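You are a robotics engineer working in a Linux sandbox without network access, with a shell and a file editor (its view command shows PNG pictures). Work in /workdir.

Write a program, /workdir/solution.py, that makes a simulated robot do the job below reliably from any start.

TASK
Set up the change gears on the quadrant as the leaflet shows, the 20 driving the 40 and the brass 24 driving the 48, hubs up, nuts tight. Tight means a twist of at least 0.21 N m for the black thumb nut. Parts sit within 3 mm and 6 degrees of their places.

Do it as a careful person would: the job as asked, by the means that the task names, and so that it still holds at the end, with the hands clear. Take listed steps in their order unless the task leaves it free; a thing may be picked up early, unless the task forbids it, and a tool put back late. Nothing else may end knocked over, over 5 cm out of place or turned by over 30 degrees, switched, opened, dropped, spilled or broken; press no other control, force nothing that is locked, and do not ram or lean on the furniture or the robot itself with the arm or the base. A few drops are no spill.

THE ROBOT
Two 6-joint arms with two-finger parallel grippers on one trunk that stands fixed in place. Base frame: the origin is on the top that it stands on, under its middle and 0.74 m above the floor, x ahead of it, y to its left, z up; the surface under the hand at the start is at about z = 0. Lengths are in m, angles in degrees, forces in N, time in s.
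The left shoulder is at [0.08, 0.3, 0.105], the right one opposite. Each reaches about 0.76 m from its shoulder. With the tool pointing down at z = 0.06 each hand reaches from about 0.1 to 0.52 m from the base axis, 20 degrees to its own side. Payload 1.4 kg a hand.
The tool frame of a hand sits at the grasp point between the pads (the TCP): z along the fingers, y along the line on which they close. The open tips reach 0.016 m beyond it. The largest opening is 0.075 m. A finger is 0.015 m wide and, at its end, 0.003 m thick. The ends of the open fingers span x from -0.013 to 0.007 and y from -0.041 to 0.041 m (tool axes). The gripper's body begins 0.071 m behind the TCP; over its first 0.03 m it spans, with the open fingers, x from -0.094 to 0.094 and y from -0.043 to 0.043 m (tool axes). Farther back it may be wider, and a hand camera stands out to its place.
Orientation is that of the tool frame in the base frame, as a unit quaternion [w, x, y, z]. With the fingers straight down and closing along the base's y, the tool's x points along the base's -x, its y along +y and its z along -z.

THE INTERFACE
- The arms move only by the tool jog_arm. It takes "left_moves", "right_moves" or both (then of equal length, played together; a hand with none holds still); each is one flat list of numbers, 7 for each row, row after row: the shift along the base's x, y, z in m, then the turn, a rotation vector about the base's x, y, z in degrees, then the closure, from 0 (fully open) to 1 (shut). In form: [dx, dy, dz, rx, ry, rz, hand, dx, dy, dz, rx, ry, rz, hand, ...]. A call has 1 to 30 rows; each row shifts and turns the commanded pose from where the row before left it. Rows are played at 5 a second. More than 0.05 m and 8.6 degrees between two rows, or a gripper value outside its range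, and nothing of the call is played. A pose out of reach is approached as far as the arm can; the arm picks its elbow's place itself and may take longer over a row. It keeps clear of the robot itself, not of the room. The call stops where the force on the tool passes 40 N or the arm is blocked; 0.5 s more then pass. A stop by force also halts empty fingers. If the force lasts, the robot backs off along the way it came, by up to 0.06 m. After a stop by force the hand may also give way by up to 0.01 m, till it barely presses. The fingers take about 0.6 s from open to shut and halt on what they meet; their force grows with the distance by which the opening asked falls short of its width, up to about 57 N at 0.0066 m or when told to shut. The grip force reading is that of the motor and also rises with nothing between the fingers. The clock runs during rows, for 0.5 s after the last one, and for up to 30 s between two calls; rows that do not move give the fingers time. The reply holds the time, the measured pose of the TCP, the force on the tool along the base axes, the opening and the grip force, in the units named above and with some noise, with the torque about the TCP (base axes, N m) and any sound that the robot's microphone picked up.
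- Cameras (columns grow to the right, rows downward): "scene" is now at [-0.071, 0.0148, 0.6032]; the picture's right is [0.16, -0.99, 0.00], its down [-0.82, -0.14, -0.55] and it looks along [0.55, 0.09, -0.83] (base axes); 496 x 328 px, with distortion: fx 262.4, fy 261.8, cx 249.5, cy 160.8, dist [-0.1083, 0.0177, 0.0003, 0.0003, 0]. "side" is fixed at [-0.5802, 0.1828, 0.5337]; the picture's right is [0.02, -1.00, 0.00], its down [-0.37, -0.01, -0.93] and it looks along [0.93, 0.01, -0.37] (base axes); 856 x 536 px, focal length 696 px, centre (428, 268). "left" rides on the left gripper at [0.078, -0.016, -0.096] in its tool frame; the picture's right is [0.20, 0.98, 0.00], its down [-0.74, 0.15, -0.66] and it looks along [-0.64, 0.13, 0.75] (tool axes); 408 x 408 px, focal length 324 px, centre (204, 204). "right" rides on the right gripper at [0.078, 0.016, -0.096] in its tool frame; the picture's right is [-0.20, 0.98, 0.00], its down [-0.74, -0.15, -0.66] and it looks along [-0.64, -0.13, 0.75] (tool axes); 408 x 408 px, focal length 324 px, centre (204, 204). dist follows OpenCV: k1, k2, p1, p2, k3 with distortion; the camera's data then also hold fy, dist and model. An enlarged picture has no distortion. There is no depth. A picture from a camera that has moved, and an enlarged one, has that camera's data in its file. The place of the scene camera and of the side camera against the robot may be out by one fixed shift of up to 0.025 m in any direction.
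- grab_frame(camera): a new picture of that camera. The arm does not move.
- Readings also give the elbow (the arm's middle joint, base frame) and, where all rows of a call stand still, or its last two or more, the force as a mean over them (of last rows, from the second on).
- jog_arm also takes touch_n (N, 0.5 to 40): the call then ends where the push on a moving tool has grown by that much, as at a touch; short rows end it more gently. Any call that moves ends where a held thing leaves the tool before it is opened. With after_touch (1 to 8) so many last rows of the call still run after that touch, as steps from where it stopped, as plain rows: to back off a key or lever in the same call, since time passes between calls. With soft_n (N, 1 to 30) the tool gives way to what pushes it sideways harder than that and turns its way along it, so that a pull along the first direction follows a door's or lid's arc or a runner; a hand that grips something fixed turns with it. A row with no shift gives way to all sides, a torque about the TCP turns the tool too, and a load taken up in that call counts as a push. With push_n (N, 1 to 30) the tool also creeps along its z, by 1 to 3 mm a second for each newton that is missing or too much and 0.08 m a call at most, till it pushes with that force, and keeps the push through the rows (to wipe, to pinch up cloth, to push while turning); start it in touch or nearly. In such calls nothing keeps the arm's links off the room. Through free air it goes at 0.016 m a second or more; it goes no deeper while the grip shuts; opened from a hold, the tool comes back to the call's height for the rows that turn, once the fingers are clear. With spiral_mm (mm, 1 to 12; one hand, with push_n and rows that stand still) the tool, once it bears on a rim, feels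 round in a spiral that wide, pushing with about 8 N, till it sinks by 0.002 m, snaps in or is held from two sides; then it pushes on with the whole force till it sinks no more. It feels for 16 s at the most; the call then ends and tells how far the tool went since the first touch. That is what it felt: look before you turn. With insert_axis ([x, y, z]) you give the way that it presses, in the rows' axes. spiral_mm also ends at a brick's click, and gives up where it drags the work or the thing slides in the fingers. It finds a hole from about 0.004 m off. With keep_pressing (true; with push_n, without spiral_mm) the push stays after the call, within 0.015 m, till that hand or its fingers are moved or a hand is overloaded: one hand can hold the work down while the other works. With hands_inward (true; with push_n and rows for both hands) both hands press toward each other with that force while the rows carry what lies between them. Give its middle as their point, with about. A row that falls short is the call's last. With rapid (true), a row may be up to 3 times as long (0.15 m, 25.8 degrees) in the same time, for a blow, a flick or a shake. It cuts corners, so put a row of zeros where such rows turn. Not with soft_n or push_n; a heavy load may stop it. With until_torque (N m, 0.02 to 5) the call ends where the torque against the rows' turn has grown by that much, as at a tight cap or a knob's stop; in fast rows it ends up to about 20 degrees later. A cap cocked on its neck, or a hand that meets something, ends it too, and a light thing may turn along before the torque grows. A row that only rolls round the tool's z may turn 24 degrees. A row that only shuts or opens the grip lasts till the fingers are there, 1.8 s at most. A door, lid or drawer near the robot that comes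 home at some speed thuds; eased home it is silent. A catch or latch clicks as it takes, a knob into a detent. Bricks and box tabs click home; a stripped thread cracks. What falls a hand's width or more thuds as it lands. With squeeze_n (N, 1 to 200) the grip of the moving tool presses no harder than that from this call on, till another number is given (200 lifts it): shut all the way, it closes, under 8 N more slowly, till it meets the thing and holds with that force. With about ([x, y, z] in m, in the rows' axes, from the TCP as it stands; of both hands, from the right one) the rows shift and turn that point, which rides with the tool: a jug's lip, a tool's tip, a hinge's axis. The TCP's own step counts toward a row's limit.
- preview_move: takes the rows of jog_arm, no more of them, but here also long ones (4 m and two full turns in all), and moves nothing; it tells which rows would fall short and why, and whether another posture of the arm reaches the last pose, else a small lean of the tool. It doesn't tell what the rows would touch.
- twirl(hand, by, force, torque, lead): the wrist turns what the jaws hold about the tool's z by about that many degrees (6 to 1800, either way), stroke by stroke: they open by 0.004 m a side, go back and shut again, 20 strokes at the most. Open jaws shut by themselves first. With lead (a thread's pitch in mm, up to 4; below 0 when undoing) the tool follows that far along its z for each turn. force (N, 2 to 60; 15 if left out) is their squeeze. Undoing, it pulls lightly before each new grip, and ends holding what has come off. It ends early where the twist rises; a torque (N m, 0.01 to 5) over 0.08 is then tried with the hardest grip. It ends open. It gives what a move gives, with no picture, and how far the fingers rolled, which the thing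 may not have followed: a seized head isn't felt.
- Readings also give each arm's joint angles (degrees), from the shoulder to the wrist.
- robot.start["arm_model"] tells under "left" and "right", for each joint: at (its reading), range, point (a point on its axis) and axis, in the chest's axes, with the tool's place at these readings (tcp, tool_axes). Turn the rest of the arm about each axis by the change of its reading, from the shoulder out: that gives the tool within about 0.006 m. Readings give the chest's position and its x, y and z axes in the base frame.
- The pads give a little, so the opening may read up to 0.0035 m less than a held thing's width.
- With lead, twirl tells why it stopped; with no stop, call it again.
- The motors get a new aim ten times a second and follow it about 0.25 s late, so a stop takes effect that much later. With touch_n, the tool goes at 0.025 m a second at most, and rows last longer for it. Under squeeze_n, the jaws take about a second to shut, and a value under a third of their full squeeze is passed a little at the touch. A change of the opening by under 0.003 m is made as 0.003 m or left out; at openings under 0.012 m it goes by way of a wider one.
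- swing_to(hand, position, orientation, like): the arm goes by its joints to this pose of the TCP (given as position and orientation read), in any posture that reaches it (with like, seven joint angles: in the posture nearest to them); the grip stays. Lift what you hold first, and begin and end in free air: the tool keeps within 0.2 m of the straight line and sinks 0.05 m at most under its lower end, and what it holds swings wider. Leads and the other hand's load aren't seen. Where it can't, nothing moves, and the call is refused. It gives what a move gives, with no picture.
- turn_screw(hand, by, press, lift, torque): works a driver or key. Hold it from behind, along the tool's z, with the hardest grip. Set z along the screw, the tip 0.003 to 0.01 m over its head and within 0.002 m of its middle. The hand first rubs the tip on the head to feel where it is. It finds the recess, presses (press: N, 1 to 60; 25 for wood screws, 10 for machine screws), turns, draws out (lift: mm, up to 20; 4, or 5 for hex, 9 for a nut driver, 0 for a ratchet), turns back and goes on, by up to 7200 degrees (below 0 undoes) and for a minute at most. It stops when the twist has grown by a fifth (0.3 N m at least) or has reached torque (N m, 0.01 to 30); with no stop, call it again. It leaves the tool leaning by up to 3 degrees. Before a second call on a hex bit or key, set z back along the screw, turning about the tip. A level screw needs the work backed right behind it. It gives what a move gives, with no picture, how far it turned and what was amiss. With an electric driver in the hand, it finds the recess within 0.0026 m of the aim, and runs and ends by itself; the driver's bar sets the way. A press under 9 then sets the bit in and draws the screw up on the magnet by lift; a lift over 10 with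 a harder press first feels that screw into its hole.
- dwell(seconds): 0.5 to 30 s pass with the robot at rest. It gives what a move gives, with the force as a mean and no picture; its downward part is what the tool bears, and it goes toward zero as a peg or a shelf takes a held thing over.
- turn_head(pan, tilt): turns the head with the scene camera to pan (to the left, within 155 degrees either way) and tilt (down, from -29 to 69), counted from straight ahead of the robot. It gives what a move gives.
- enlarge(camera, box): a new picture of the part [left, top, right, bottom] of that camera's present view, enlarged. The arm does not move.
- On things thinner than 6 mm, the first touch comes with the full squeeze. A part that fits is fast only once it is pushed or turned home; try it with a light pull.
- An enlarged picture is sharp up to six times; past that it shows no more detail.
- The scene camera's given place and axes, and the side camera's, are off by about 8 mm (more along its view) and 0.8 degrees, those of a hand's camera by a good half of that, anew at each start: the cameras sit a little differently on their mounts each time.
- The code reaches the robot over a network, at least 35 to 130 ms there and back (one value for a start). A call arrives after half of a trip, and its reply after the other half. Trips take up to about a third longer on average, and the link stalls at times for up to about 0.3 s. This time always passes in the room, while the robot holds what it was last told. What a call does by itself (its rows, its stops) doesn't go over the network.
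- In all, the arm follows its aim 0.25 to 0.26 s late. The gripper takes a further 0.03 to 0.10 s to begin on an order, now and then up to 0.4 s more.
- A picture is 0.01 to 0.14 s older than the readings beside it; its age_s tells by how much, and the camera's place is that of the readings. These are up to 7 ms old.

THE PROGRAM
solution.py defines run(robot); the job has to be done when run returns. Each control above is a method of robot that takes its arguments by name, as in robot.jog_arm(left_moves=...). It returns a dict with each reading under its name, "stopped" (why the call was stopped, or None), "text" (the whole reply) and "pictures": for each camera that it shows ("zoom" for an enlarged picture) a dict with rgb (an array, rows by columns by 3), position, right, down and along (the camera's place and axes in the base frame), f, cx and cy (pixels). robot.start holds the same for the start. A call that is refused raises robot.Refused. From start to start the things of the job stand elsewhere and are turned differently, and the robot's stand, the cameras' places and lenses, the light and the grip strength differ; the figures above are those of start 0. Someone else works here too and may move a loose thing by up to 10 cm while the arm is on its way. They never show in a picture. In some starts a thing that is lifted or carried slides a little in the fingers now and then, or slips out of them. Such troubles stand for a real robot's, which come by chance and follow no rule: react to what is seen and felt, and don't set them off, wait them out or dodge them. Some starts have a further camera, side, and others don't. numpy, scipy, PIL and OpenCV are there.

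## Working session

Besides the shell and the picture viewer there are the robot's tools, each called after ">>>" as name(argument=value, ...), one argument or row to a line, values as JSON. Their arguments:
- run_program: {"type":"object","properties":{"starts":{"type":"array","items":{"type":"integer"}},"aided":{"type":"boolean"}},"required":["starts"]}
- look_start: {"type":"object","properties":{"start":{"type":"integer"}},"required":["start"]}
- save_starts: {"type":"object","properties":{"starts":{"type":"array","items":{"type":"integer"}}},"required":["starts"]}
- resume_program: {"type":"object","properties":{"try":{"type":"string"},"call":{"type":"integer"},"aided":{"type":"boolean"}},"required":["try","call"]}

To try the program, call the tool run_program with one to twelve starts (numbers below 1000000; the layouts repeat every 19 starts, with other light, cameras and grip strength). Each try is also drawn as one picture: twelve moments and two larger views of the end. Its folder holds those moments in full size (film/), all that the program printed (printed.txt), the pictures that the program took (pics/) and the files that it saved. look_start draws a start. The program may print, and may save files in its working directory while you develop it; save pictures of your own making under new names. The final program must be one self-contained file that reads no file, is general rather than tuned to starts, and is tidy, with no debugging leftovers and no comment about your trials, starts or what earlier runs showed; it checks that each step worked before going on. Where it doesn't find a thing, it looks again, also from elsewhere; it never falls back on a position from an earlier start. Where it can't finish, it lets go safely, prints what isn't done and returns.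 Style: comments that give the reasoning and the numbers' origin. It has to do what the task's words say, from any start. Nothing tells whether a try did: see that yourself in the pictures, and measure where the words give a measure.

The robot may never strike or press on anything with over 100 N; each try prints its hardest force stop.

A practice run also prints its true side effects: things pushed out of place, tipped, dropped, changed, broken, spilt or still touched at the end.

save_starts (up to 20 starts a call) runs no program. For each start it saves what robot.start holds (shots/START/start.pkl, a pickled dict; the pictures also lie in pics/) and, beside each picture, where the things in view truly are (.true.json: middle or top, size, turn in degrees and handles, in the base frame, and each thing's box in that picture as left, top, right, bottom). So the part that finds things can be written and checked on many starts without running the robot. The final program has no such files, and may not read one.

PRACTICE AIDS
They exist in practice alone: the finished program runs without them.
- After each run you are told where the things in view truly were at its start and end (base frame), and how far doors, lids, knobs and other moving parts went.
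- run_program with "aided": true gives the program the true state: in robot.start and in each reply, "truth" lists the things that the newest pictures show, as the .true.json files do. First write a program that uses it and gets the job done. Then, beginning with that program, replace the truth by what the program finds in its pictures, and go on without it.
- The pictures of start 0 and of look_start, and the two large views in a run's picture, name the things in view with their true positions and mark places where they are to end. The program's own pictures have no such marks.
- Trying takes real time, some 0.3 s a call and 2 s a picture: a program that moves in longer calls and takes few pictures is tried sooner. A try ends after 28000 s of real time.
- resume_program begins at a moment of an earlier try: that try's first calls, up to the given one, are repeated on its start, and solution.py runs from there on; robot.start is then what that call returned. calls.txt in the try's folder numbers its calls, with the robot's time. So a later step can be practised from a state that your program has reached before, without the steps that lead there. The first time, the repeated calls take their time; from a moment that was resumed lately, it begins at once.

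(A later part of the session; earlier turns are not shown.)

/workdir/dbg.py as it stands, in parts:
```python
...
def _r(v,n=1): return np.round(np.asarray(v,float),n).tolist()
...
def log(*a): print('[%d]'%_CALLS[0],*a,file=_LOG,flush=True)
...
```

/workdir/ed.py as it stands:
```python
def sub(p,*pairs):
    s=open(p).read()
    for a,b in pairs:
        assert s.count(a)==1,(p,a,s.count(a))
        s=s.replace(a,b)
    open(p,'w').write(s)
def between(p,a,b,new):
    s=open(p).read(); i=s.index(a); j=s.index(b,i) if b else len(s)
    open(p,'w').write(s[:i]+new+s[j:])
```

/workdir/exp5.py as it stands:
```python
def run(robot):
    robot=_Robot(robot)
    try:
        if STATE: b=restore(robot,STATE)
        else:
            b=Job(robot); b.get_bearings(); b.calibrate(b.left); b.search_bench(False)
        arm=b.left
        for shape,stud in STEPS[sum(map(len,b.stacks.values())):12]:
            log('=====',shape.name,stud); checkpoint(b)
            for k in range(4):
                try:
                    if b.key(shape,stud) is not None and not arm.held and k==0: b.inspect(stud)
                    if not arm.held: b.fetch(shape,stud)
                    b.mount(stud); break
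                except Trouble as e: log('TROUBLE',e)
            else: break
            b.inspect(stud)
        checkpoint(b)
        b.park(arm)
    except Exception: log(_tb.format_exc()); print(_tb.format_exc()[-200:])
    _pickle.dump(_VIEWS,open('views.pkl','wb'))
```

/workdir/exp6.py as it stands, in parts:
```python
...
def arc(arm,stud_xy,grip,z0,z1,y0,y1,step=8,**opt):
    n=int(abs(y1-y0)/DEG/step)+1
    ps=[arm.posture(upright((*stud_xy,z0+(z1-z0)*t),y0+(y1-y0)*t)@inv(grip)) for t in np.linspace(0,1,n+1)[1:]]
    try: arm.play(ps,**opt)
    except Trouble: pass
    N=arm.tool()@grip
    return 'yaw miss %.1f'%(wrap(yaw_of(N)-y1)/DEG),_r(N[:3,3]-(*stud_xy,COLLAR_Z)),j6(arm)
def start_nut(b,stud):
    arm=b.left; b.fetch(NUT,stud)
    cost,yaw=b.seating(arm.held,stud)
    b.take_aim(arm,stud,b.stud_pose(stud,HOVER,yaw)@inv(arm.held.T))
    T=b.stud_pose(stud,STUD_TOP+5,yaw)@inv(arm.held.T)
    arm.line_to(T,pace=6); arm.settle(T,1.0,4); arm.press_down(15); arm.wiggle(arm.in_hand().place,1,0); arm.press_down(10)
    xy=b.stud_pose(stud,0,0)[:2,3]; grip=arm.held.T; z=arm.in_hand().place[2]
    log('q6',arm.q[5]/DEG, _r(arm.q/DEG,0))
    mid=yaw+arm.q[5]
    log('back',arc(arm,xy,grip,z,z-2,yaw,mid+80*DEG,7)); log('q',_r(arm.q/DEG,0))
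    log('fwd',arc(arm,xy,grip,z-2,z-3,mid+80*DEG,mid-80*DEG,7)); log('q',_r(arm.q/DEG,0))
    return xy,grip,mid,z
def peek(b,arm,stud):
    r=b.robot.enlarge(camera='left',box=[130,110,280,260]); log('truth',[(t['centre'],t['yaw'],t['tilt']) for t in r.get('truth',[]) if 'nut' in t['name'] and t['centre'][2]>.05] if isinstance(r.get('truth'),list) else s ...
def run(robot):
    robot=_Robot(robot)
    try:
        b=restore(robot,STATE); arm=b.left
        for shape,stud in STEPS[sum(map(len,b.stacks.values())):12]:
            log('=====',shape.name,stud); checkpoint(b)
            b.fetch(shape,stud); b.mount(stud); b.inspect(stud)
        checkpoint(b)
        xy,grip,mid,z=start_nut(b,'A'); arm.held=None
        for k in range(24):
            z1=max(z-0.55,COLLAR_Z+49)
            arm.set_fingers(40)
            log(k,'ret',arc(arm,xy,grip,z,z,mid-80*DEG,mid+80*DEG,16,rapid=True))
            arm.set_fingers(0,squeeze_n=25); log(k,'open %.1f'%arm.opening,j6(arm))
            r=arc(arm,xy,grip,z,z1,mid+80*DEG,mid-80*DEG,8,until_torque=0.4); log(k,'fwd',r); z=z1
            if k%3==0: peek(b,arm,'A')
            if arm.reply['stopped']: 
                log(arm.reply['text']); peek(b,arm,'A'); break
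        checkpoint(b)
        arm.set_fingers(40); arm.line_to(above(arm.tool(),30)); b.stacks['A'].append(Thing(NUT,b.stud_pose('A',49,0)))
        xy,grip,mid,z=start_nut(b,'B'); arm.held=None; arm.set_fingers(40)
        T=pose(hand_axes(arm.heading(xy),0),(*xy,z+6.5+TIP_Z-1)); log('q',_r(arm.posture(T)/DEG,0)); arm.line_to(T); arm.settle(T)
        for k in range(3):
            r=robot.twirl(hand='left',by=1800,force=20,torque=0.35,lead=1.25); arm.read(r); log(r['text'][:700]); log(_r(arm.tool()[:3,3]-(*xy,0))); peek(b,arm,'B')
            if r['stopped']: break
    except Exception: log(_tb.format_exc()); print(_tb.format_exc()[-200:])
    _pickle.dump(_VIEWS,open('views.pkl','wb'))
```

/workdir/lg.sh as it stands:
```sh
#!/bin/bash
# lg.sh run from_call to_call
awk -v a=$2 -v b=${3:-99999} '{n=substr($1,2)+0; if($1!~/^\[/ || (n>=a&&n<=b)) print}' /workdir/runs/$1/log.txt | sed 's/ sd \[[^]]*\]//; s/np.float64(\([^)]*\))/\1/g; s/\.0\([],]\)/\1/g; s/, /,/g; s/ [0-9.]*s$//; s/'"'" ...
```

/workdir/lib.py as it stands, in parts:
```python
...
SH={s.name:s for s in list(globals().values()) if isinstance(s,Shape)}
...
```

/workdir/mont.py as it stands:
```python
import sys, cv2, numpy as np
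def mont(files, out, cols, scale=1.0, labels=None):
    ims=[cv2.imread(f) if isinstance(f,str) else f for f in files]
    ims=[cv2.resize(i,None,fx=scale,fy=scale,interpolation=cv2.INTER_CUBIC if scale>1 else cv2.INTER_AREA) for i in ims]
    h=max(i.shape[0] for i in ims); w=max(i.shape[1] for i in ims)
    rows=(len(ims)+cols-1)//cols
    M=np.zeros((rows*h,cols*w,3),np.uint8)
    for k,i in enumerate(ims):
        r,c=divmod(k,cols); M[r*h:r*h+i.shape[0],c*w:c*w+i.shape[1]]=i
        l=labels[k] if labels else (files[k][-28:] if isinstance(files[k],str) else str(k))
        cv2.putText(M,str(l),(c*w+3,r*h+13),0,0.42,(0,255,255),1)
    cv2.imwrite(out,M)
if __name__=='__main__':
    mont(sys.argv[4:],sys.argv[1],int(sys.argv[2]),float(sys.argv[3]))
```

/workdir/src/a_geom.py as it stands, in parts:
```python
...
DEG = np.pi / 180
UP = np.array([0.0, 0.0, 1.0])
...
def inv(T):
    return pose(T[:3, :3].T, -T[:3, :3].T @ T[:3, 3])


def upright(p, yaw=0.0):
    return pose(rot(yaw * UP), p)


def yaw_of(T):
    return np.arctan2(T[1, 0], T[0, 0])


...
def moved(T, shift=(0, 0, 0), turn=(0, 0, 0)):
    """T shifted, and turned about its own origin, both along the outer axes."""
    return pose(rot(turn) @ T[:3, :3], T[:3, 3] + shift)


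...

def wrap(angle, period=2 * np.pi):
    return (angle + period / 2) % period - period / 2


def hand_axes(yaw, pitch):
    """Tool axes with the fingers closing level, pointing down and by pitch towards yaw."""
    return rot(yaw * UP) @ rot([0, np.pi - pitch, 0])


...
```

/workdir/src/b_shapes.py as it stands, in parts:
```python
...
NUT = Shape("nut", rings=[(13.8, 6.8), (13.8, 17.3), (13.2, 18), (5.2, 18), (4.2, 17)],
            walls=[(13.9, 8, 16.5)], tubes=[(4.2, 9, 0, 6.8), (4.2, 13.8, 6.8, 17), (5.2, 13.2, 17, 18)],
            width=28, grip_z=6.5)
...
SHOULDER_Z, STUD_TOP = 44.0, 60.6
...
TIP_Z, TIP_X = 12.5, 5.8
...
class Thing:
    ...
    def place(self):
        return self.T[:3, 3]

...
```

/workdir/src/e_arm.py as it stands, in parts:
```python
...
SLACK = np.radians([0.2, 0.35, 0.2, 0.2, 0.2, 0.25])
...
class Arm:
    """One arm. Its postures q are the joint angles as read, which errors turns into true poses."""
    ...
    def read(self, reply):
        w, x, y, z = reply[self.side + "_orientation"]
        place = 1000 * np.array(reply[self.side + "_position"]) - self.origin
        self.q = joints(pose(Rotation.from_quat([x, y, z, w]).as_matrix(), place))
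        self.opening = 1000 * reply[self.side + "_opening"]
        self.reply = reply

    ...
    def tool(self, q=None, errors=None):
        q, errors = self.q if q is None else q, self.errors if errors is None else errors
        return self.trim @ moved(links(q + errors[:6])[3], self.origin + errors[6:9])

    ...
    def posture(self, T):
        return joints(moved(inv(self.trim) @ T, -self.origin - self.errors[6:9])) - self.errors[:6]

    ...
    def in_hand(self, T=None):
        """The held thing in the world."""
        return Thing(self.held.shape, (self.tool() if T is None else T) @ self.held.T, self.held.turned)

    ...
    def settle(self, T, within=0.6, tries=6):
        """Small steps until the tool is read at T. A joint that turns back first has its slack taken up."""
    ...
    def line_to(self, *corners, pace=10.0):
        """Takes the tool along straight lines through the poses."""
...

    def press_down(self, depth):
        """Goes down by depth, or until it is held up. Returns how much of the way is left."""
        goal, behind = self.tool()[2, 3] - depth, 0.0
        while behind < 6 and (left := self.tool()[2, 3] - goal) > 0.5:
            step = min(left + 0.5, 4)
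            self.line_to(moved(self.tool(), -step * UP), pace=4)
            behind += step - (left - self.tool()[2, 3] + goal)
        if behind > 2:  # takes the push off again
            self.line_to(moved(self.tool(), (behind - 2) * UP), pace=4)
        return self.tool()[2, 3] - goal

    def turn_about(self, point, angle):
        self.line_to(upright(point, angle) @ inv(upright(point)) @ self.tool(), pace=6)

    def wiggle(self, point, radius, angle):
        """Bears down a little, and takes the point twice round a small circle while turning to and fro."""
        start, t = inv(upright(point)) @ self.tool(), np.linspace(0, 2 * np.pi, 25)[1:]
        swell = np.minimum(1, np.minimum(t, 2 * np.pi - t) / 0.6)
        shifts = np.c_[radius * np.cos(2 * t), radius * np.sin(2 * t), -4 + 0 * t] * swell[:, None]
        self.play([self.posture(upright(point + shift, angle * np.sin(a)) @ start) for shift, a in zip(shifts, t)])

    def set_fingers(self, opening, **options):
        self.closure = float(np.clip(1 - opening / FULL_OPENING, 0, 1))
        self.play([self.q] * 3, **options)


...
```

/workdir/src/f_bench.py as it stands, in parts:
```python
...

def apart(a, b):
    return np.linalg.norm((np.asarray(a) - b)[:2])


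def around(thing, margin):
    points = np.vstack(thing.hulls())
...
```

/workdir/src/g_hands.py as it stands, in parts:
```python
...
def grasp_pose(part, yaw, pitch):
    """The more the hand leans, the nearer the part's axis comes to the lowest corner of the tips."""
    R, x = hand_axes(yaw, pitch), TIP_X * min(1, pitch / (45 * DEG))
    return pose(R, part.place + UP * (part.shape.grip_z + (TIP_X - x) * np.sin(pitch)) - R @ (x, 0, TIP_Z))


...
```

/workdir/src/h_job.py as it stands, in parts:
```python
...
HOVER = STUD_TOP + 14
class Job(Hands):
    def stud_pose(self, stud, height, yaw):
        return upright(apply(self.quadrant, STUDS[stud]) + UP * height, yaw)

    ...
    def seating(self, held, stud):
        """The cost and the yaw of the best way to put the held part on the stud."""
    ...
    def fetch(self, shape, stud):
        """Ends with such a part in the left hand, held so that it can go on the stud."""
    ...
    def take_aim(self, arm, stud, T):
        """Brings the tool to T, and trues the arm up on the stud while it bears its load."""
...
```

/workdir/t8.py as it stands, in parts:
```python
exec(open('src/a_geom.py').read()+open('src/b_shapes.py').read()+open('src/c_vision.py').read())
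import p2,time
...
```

```bash
cd /workdir; W=200 ./lg.sh 016_start0 0 | grep -v "  v.*plate\|examine\|plan\|take_aim\|^ *[~^]"| head -70
```

```text
[610] ===== washer A
[614]   v1 washer share 0.70 [-1.8,0.8,2.3,-0.3,0,-0] rng -1.2
[622]   v2 washer share 0.74 [-0.5,0.1,-0.6,1.1,0.1,-0.5] rng -0.3
[622] take -> (opening,26.9,held,[0.2,0.1,12.2],tilt,8.1)
[622] mount (washer,A)
[625]   v3 washer share 0.74 [0,-0.1,-0.1,0.3,-0,-0.1] rng -0.2
[638] press_down -> (depth 22.5 left 5.0,[413.2,177.2,83],[0,0.2,0.6])
[640] mount -> done
[644]   v6 washer share 0.76 [-0.1,-0.4,0.9,0.7,-0.1,0] rng -0.2
[644] inspect -> (A,0.9,[130.6,129.3,130.4,0.4])
[644] ===== washer B
[649]   v7 washer share 0.77 [0.3,2.5,1.3,-0.3,0.2,0] rng -1.0
[655]   v8 washer share 0.83 [0.6,0.1,-0.4,0.6,-0.6,-0.2] rng -0.9
[655] take -> (opening,26.9,held,[2,0.1,13],tilt,7.2)
[655] mount (washer,B)
[658]   v9 washer share 0.76 [0.2,-0.1,-0.3,0.1,0,-0] rng -0.7
[671] press_down -> (depth 21.7 left 2.0,[361.4,147.4,80],[-0.4,1.2,0.6])
[673] mount -> done
[677]   v12 washer share 0.65 [-0.2,-0.7,1.1,0.2,-0.3,-0] rng 0.6
[677] inspect -> (B,1.1,[99,102,98.8,119.9])
[677] ===== washer C
[682]   v13 washer share 0.77 [-0.8,2.5,2.5,-0.4,0.2,-0] rng -1.4
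[692]   v14 washer share 0.76 [-0.9,0.1,-1.1,1,-0.7,-0.4] rng -0.5
[692] take -> (opening,26.9,held,[0.3,0.1,12.3],tilt,7.3)
[692] mount (washer,C)
[695]   v15 washer share 0.73 [0.1,-0,-0.1,0.3,-0.1,-0.1] rng -0.3
[705] press_down -> (depth 22.7 left 4.0,[321,86.3,82],[1.1,-0.2,0.8])
[707] mount -> done
[711]   v18 washer share 0.68 [0.2,0.2,0.4,0.1,-0.2,-0] rng 0.4
[711] inspect -> (C,0.4,[148.7,148.5,152.1,44.9])
[716]   v19 nut share 0.53 [0.9,2.5,2,-0.2,-0.2,-0] rng -1.2
[727]   v20 nut share 0.66 [0.4,-0.4,0.8,-0.3,-0.2,0.1] rng 0.1
[727] take -> (opening,26.9,held,[2.2,-0.4,19.9],tilt,7.7)
[730]   v21 nut share 0.65 [-0,0,0,-0.1,-0,0] rng 0.2
[740] press_down -> (depth 15.0 left 14.1,[413.1,178.2,99.3],[-3.6,1,-2.3])
[741] wiggle -> ([413.1,178.3,98.5],[-1.8,1.1,-1])
[745] press_down -> (depth 10.0 left 6.0,[411.4,177.6,94.5],[-2.7,0.7,-1.5])
[745] q6 -3.2146905131813948 [-15,28,71,76,1,-3]
[746] STOPPED jog_arm stopped in row 11 (left hand): the held thing left the tool; the commanded pose is now the measured one
[746] back (yaw miss 1.2,[7,19,58.6],Mz -0.02 j6 0.02 F [2,0,0])
[746] q [-12,26,74,80,-11,-77]
[747] Traceback (most recent call last):
  File "solution.py",line 1734,in run
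    xy,grip,mid,z=start_nut(b,A); arm.held=None
  File "solution.py",line 1722,in start_nut
    log(fwd,arc(arm,xy,grip,z-2,z-3,mid+80*DEG,mid-80*DEG,7)); log(q,_r(arm.q/DEG,0))
  File "solution.py",line 1708,in arc
    try: arm.play(ps,**opt)
  File "solution.py",line 840,in play
    self.read(self.robot.jog_arm(**{self.side + "_moves": np.concatenate(rows).tolist()},**options))
  File "solution.py",line 1631,in g
    _CALLS[0]+=1; r=f(**k)
Refused: row 1 steps farther than a row can; nothing moved
```

```bash
cd /workdir; cat > st.py <<'E'
from lib import *
import io,base64,zlib
class R_: pass
def load(run,call):
    robot=R_()
    class U(pickle.Unpickler):
        def persistent_load(s,i): return robot if i=='robot' else globals()[i[3:]] if i.startswith('cls') else SH[i]
    b,robot.start,n=U(io.BytesIO(zlib.decompress(base64.b64decode(open(f'runs/{run}/state_{call:04d}.b64').read())))).load(); return b
E
python3 - <<'E'
from st import *
b=load('016_start0',711); a=b.left
q=np.radians([-15,28,71,76,1,-3]); T=a.tool(q); grip=inv(T)@upright((411.4,177.6,94.5),0); print(grip[:3,3])
for y in (0,20,40,60,77): print(y,(a.posture(upright((414.2,177.6,94),y*DEG)@inv(grip))/DEG).round(1))
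print(b.stud_pose('A',0,0)[:3,3])
E
tail -12 runs/016_start0/calls.txt; ls runs/016_start0/film
```

```text
[ 1.35557701 -2.94845196 22.33958303]
0 [-14.9  28.7  70.1  76.2   1.   -2.9]
20 [-14.   28.3  70.6  76.7  -1.6 -21.9]
40 [-13.3  27.7  71.5  77.9  -3.8 -41.1]
60 [-12.8  27.   72.5  79.7  -5.5 -60.6]
77 [-12.7  26.4  73.4  81.7  -6.3 -77.6]
[413.53420174 177.93936087  35.        ]
735 1306.0 s jog_arm
736 1306.8 s jog_arm
737 1308.3 s jog_arm
738 1309.9 s jog_arm
739 1311.4 s jog_arm
740 1313.8 s jog_arm
741 1319.3 s jog_arm
742 1320.8 s jog_arm
743 1322.4 s jog_arm
744 1323.9 s jog_arm
745 1326.0 s jog_arm
746 1329.6 s jog_arm
00_0s.png
01_41s.png
02_91s.png
03_141s.png
04_205s.png
05_295s.png
06_467s.png
07_640s.png
08_837s.png
09_979s.png
10_1146s.png
11_1330s.png
```

View /workdir/runs/016_start0/film.png

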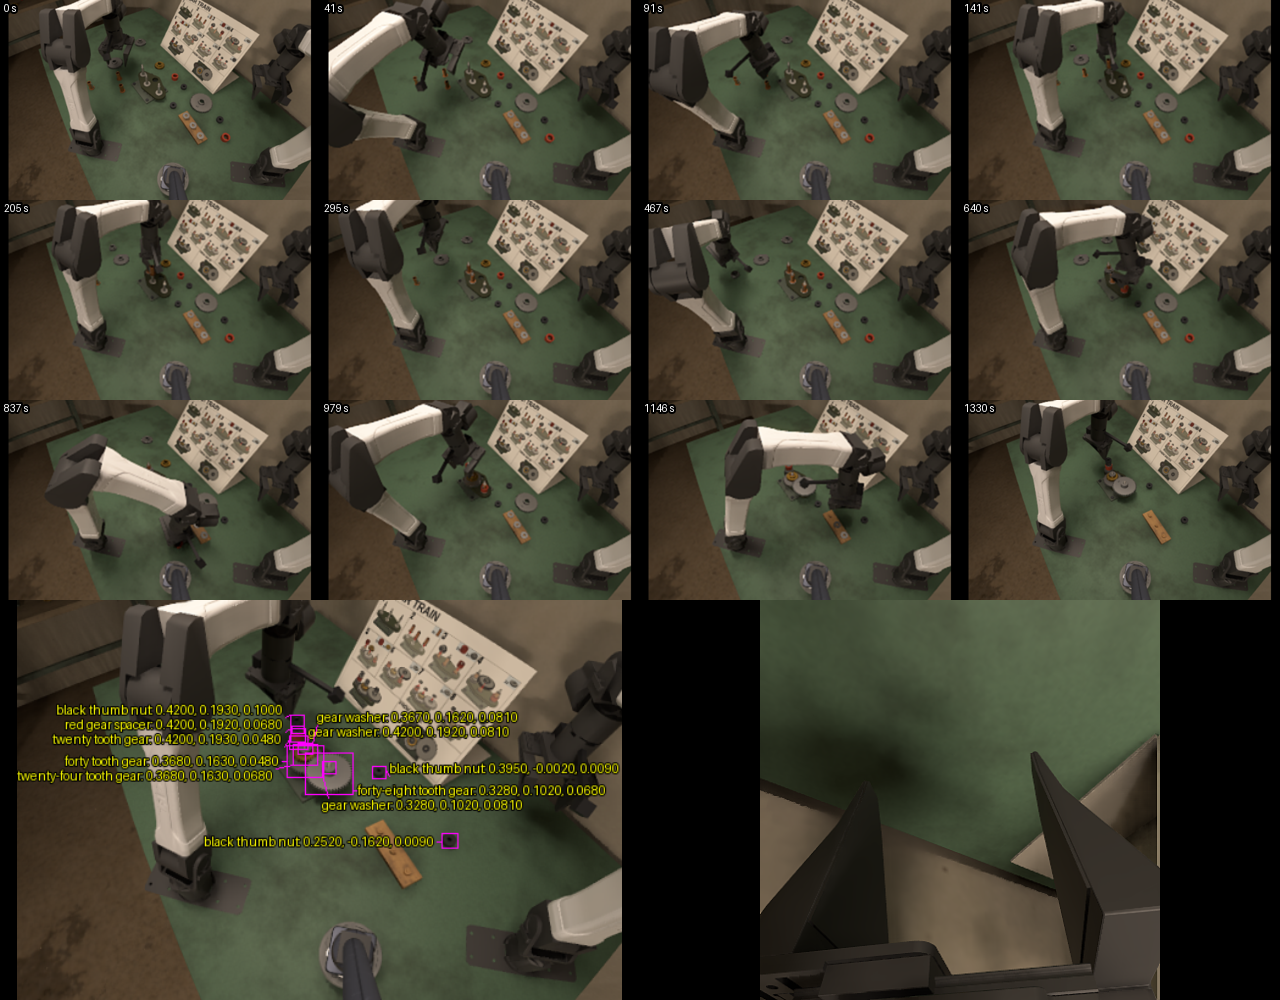

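```bash
cd /workdir; python3 - <<'E'
from ed import *
sub('src/g_hands.py',("x = hand_axes(yaw, pitch), TIP_X * min(1, pitch / (45 * DEG))","x = hand_axes(yaw, pitch), np.interp(pitch, [8 * DEG, 45 * DEG], [-2.5 if part.shape is NUT else -1, TIP_X])"))
between('src/e_arm.py','    def press_down','    def turn_about','''    def press_down(self, depth):
        """Goes down by depth, or until it is held up. Returns how much of the way is left."""
        # The shoulder's slack has to be taken up first; past that the arm pushes with about 0.4 N a mm.
        slack = 2 * SLACK[1] * apart(self.tool()[:3, 3], self.origin)
        goal, behind = self.tool()[2, 3] - depth, 0.0
        while behind < slack + 6 and (left := self.tool()[2, 3] - goal) > 0.5:
            step = min(left + 1.5, 5)
            self.line_to(moved(self.tool(), -step * UP), pace=4)
            behind += step - (left - self.tool()[2, 3] + goal)
        if behind > slack:  # takes the push off again
            self.line_to(moved(self.tool(), (behind - slack) * UP), pace=4)
        return self.tool()[2, 3] - goal

''')
s=open('src/f_bench.py').read(); blk='''def apart(a, b):
    return np.linalg.norm((np.asarray(a) - b)[:2])


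'''
open('src/f_bench.py','w').write(s.replace(blk,''))
sub('src/a_geom.py',("def wrap(",blk+"def wrap("))
between('exp6.py','def start_nut','def peek','''def start_nut(b,stud):
    arm=b.left; b.fetch(NUT,stud)
    cost,yaw=b.seating(arm.held,stud)
    mid=yaw+arm.posture(b.stud_pose(stud,HOVER,yaw)@inv(arm.held.T))[5]; yaw=mid+75*DEG
    b.take_aim(arm,stud,b.stud_pose(stud,HOVER-5,yaw)@inv(arm.held.T))
    T=b.stud_pose(stud,STUD_TOP+5,yaw)@inv(arm.held.T)
    arm.line_to(T,pace=6); arm.settle(T,1.0,4); arm.press_down(15); arm.wiggle(arm.in_hand().place,1,0); arm.press_down(10)
    xy=b.stud_pose(stud,0,0)[:2,3]; grip=arm.held.T; z=arm.in_hand().place[2]
    log('q',_r(arm.q/DEG,0)); peek(b,arm,stud)
    log('fwd',arc(arm,xy,grip,z,z-1,yaw,mid-80*DEG,6)); log('q',_r(arm.q/DEG,0)); peek(b,arm,stud)
    return xy,grip,mid,z
''')
sub('exp6.py',("    n=int(abs(y1-y0)/DEG/step)+1\n","    N=arm.tool()@grip; y0=y0+wrap(yaw_of(N)-y0); n=int(abs(y1-y0)/DEG/step)+1\n"),
("mid+80*DEG,mid-80*DEG,8,until","mid+80*DEG,mid-80*DEG,7,until"),
("""            arm.set_fingers(0,squeeze_n=25)""","""            arm.settle(upright((*xy,z),mid+80*DEG)@inv(grip),1.5,2)
            arm.set_fingers(0,squeeze_n=25)"""),
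("def run(robot):","""_play=Arm.play
def play(s,ps,**o):
    a=s.tool()[:3,3]; c=s.tool(ps[-1])[:3,3]-a
    _play(s,ps,**o)
    if abs(c[2])<8 and np.hypot(*c[:2])<.3 and abs(c[2])>.5: log('    step',_r(c[2]),_r(s.tool()[:3,3]-a),s.reply['left_ft_force'][2])
Arm.play=play
def run(robot):"""))
E
./rs.sh 015_start0 610 exp6.py
```

```text
(no output)
```

>>> resume_program(
  try="015_start0",
  call=610,
  aided=true,
)

```text
start 0: the program ran to its end; ended at 1976 s after 322 calls; force stops 0; side effects: none; picture: runs/017_start0/film.png
truly, at the start (base frame, m): keyed bush middle [0.324, 0.422, 0.022], turned -97.0 degrees; gear washer middle [0.242, -0.023, 0.023], turned -142.0 degrees; keyed bush middle [0.4, 0.309, 0.022], turned 38.0 degrees; gear washer middle [0.204, -0.053, 0.023], turned -142.0 degrees; keyed bush middle [0.333, 0.273, 0.022], turned 61.0 degrees; gear washer middle [0.167, -0.083, 0.023], turned -142.0 degrees; twenty tooth gear middle [0.574, 0.445, 0.01], turned 73.0 degrees; forty tooth gear middle [0.496, 0.365, 0.01], turned 119.0 degrees; twenty-four tooth gear middle [0.517, 0.132, 0.01], turned 42.0 degrees; forty-eight tooth gear middle [0.325, -0.085, 0.01], turned -126.0 degrees; red gear spacer middle [0.179, -0.182, 0.01], turned -141.0 degrees; red gear spacer middle [0.449, 0.045, 0.01], turned -76.0 degrees; black thumb nut middle [0.287, 0.034, 0.009], turned 21.0 degrees; black thumb nut middle [0.395, -0.002, 0.009], turned -144.0 degrees; black thumb nut middle [0.252, -0.162, 0.009], turned 41.0 degrees; peg strip middle [0.204, -0.053, 0.012], turned -142.0 degrees
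truly, at the end (base frame, m): keyed bush middle [0.328, 0.102, 0.056], turned 148.0 degrees; gear washer middle [0.421, 0.193, 0.081], turned -53.0 degrees; gear washer middle [0.368, 0.163, 0.081], turned -60.0 degrees; gear washer middle [0.328, 0.102, 0.081], turned -96.0 degrees; twenty tooth gear middle [0.42, 0.193, 0.048], turned 129.0 degrees; forty tooth gear middle [0.368, 0.163, 0.048], turned 102.0 degrees; twenty-four tooth gear middle [0.368, 0.163, 0.068], turned 99.0 degrees; forty-eight tooth gear middle [0.328, 0.102, 0.068], turned 152.0 degrees; red gear spacer middle [0.42, 0.193, 0.068], turned 131.0 degrees; black thumb nut middle [0.42, 0.193, 0.093], turned 160.0 degrees; black thumb nut middle [0.368, 0.163, 0.099], turned 24.0 degrees; black thumb nut middle [0.252, -0.162, 0.009], turned 41.0 degrees; peg strip middle [0.204, -0.052, 0.012], turned -141.0 degrees; gear leaflet middle [0.6, -0.059, 0.133], turned -136.0 degrees; thirty-two tooth gear middle [0.686, 0.276, 0.01], turned -132.0 degrees
```

```bash
cd /workdir; W=420 ./lg.sh 017_start0 0 | grep -v "  v[0-9]\|examine\|plan\|take_aim\|^ *[~^]\|^left_\|^right_\|chest\|head pan" > /tmp/o.txt; grep -n "step" /tmp/o.txt | head -14 | cut -c1-70; grep -v "step\| ret \| open " /tmp/o.txt | tail -n +12
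```

```text
4:[632]     step -5.0 [0.8,-1,-2.9] -1.1
5:[633]     step -5.0 [-0.1,1.1,-5.9] 0.3
6:[634]     step -5.0 [-0.1,-0.2,-4.7] -0.5
7:[635]     step -5.0 [0.2,0.2,-5.2] 0.3
8:[636]     step -5.0 [0,0,-0.2] 4.5
9:[637]     step -5.0 [-0.4,-0.5,-0] 5.2
10:[638]     step 6.5 [0.1,-0.1,0.3] 1.0
15:[652]     step 1.9 [-0.6,-0.1,2] 0.1
18:[665]     step -5.0 [0.6,0.5,-4.6] 1.8
19:[666]     step -5.0 [-0.6,-0.7,-5.1] 1.5
20:[667]     step -5.0 [0.1,0.4,-5.3] 1.9
21:[668]     step -5.0 [0.3,-0.3,-3.9] -0.1
22:[669]     step -5.0 [0.1,0.2,-2.6] 3.1
23:[670]     step -3.3 [-0.2,-0.4,-0.2] 4.4
[679] inspect -> (B,0.7,[99,102,98.8,119.8])
[679] ===== washer C
[692] take -> (opening,26.9,held,[-2,0.1,11.3],tilt,7.4)
[692] mount (washer,C)
[704] press_down -> (depth 23.1 left 4.6,[322,86.9,82.6],[-1.5,1.2,1.6])
[706] mount -> done
[710] inspect -> (C,0.5,[148.7,148.5,152.1,45.4])
[727] take -> (opening,27.3,held,[-0.8,-0.3,20.9],tilt,8.1)
[738] press_down -> (depth 15.0 left 8.2,[413.2,176.4,94.2],[-2.9,1,1.6])
[739] wiggle -> ([413.2,176.5,94.2],[-2.7,0,0.4])
[743] press_down -> (depth 10.0 left 9.5,[413.2,176.5,93.7],[-1.5,1.4,3.6])
[743] q [-13,25,76,79,-5,-72]
[744] truth [([0.42,0.193,0.1],-177,0)]
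[745] fwd (yaw miss 1.1,[0.5,0.9,57.1],Mz 0.04 j6 0.07 F [-1,0,5])
[745] q [-18,25,77,78,9,76]
[746] truth [([0.42,0.193,0.1],31,0)]
[752] 0 fwd (yaw miss 0.4,[-0.8,-1,57.4],Mz 0.05 j6 0.05 F [-0,1,0])
[753] truth [([0.42,0.193,0.099],-129,0)]
[759] 1 fwd (yaw miss 0.3,[-0.6,-2.6,57.7],Mz 0.06 j6 -0.03 F [2,-1,2])
[763] 2 fwd (yaw miss 0.5,[-0.5,-1.9,57.1],Mz 0.05 j6 -0.01 F [1,-1,1])
[767] 3 fwd (yaw miss 0.7,[-0.4,-2,57.5],Mz 0.04 j6 -0.11 F [4,-3,2])
[768] truth [([0.42,0.193,0.098],114,0)]
[774] 4 fwd (yaw miss 0.7,[-0.6,-2.6,57],Mz 0.07 j6 0.14 F [-2,1,0])
[779] 5 fwd (yaw miss 0.7,[-0.5,-2.7,56],Mz 0.03 j6 -0.05 F [2,-1,2])
[784] 6 fwd (yaw miss 0.5,[-0.3,-2.4,54.3],Mz 0.09 j6 0.01 F [2,-1,2])
[785] truth [([0.42,0.193,0.096],-3,0)]
[789] 7 fwd (yaw miss 0.4,[-0.4,-2.5,55.2],Mz 0.05 j6 0.19 F [-3,-1,0])
[794] 8 fwd (yaw miss 0.4,[-0.4,-2.7,55.1],Mz 0.04 j6 -0.14 F [4,-1,3])
[800] 9 fwd (yaw miss 0.5,[-0.6,-2.9,53.3],Mz 0.04 j6 -0.05 F [1,-1,2])
[801] truth [([0.42,0.193,0.094],-121,0)]
[805] 10 fwd (yaw miss 0.3,[-0.4,-0.8,52.8],Mz 0.03 j6 -0.01 F [1,-1,1])
[811] 11 fwd (yaw miss 0.5,[-0.5,-3,53.4],Mz 0.03 j6 0.02 F [-0,-0,-0])
[817] 12 fwd (yaw miss 1.3,[-0.7,-3.6,52.5],Mz 0.16 j6 0.00 F [3,-1,1])
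[818] truth [([0.42,0.193,0.093],172,0)]
[822] 13 fwd (yaw miss 1.5,[-0.5,-2.5,50.9],Mz 0.12 j6 0.07 F [1,-2,1])
[828] 14 fwd (yaw miss 1.4,[-0.4,-2.7,51.3],Mz 0.16 j6 0.10 F [1,-1,1])
[834] 15 fwd (yaw miss 1.6,[-0.6,-3.3,52.2],Mz 0.20 j6 0.08 F [2,-1,2])
[835] truth [([0.42,0.193,0.093],167,0)]
[841] 16 fwd (yaw miss 1.5,[-0.4,-1.7,51.4],Mz 0.21 j6 0.20 F [0,-0,1])
[847] 17 fwd (yaw miss 1.3,[-0.5,-2.1,50.6],Mz 0.16 j6 0.11 F [1,-0,2])
[853] 18 fwd (yaw miss 1.4,[-0.3,-1.9,49.8],Mz 0.21 j6 0.01 F [4,-2,2])
[854] truth [([0.42,0.193,0.093],164,0)]
[860] 19 fwd (yaw miss 1.6,[-0.3,-2.2,50.1],Mz 0.16 j6 0.05 F [3,-2,2])
[866] 20 fwd (yaw miss 1.4,[-0.6,-3.3,50.6],Mz 0.16 j6 0.18 F [-0,0,0])
[870] 21 fwd (yaw miss -0.6,[-1.6,-16.3,50.1],Mz -0.10 j6 -0.20 F [2,-5,2])
[871] truth [([0.42,0.193,0.093],161,0)]
[877] 22 fwd (yaw miss 1.7,[-0.8,-2.9,49.1],Mz 0.26 j6 0.20 F [2,-0,2])
[883] 23 fwd (yaw miss 1.3,[-0.3,-2.5,49.8],Mz 0.22 j6 0.13 F [2,-2,2])
[898] take -> (opening,27.3,held,[-2.1,-0.3,17.2],tilt,7.6)
[909] press_down -> (depth 15.0 left 7.4,[360.5,146.8,92.7],[-1.5,1,2.5])
[910] wiggle -> ([360.5,146.8,92.7],[-1.4,1.7,0.4])
[914] press_down -> (depth 10.0 left 9.6,[360.6,146.6,92.3],[-2.2,0.8,1.8])
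[914] q [-20,16,88,75,-6,-71]
[915] truth [([0.42,0.193,0.093],160,0),([0.368,0.163,0.1],-48,0)]
[916] fwd (yaw miss 1.0,[0.3,0.4,56.2],Mz 0.03 j6 0.03 F [1,0,6])
[916] q [-26,16,90,74,8,77]
[917] truth [([0.42,0.193,0.093],160,0),([0.368,0.163,0.1],160,0)]
[918] q [-23,27,74,82,1,4]
[927] time_s: 1824.9
[927] [-3.4,-1.9,103.4]
[928] truth [([0.42,0.193,0.093],160,0),([0.368,0.163,0.099],61,0)]
[929] time_s: 1901.4
[929] [-3.1,-2.2,94.7]
[930] truth [([0.42,0.193,0.093],160,0),([0.368,0.163,0.099],24,0)]
[931] time_s: 1975.5
[931] [-7.6,-4.2,86.4]
[932] truth [([0.42,0.193,0.093],160,0),([0.368,0.163,0.099],24,0)]
```

```bash
cd /workdir && ls && wc -l src/*.py dbg.py exp5.py exp6.py && cat mk.sh rs.sh lg.sh
```

```text
__pycache__
ba.py
dbg.py
ed.py
exp1.py
exp2.py
exp3.py
exp4.py
exp5.py
exp6.py
exp_base.py
f1.py
fit0.py
kin0.py
lay.py
lg.sh
lib.py
mk.sh
mont.py
my
p1.py
p2.py
pics
q1.py
q2.py
rs.sh
runs
shots
solution.py
src
st.py
start0
t1.py
t10.py
t11.py
t12.py
t13.py
t14.py
t15.py
t16.py
t17.py
t18.py
t2.py
t3.py
t4.py
t5.py
t6.py
t7.py
t8.py
t9.py
  120 src/a_geom.py
  191 src/b_shapes.py
  261 src/c_vision.py
  137 src/d_survey.py
  214 src/e_arm.py
  193 src/f_bench.py
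  257 src/g_hands.py
  229 src/h_job.py
   85 dbg.py
   21 exp5.py
   57 exp6.py
 1765 total
#!/bin/bash
# mk.sh [extra files]: development build
cd /workdir; for f in src/*.py; do cat $f; echo; echo; done > solution.py; cat dbg.py "$@" >> solution.py; python3 -m py_compile solution.py
#!/bin/bash
# rs.sh run call exp.py : development build that resumes from a checkpoint
cd /workdir; ./mk.sh $3; echo "STATE='$(cat runs/$1/state_$(printf %04d $2).b64)'" >> solution.py
#!/bin/bash
# lg.sh run from_call to_call
awk -v a=$2 -v b=${3:-99999} '{n=substr($1,2)+0; if($1!~/^\[/ || (n>=a&&n<=b)) print}' /workdir/runs/$1/log.txt | sed 's/ sd \[[^]]*\]//; s/np.float64(\([^)]*\))/\1/g; s/\.0\([],]\)/\1/g; s/, /,/g; s/ [0-9.]*s$//; s/'"'"'//g' | cut -c1-${W:-150}
```

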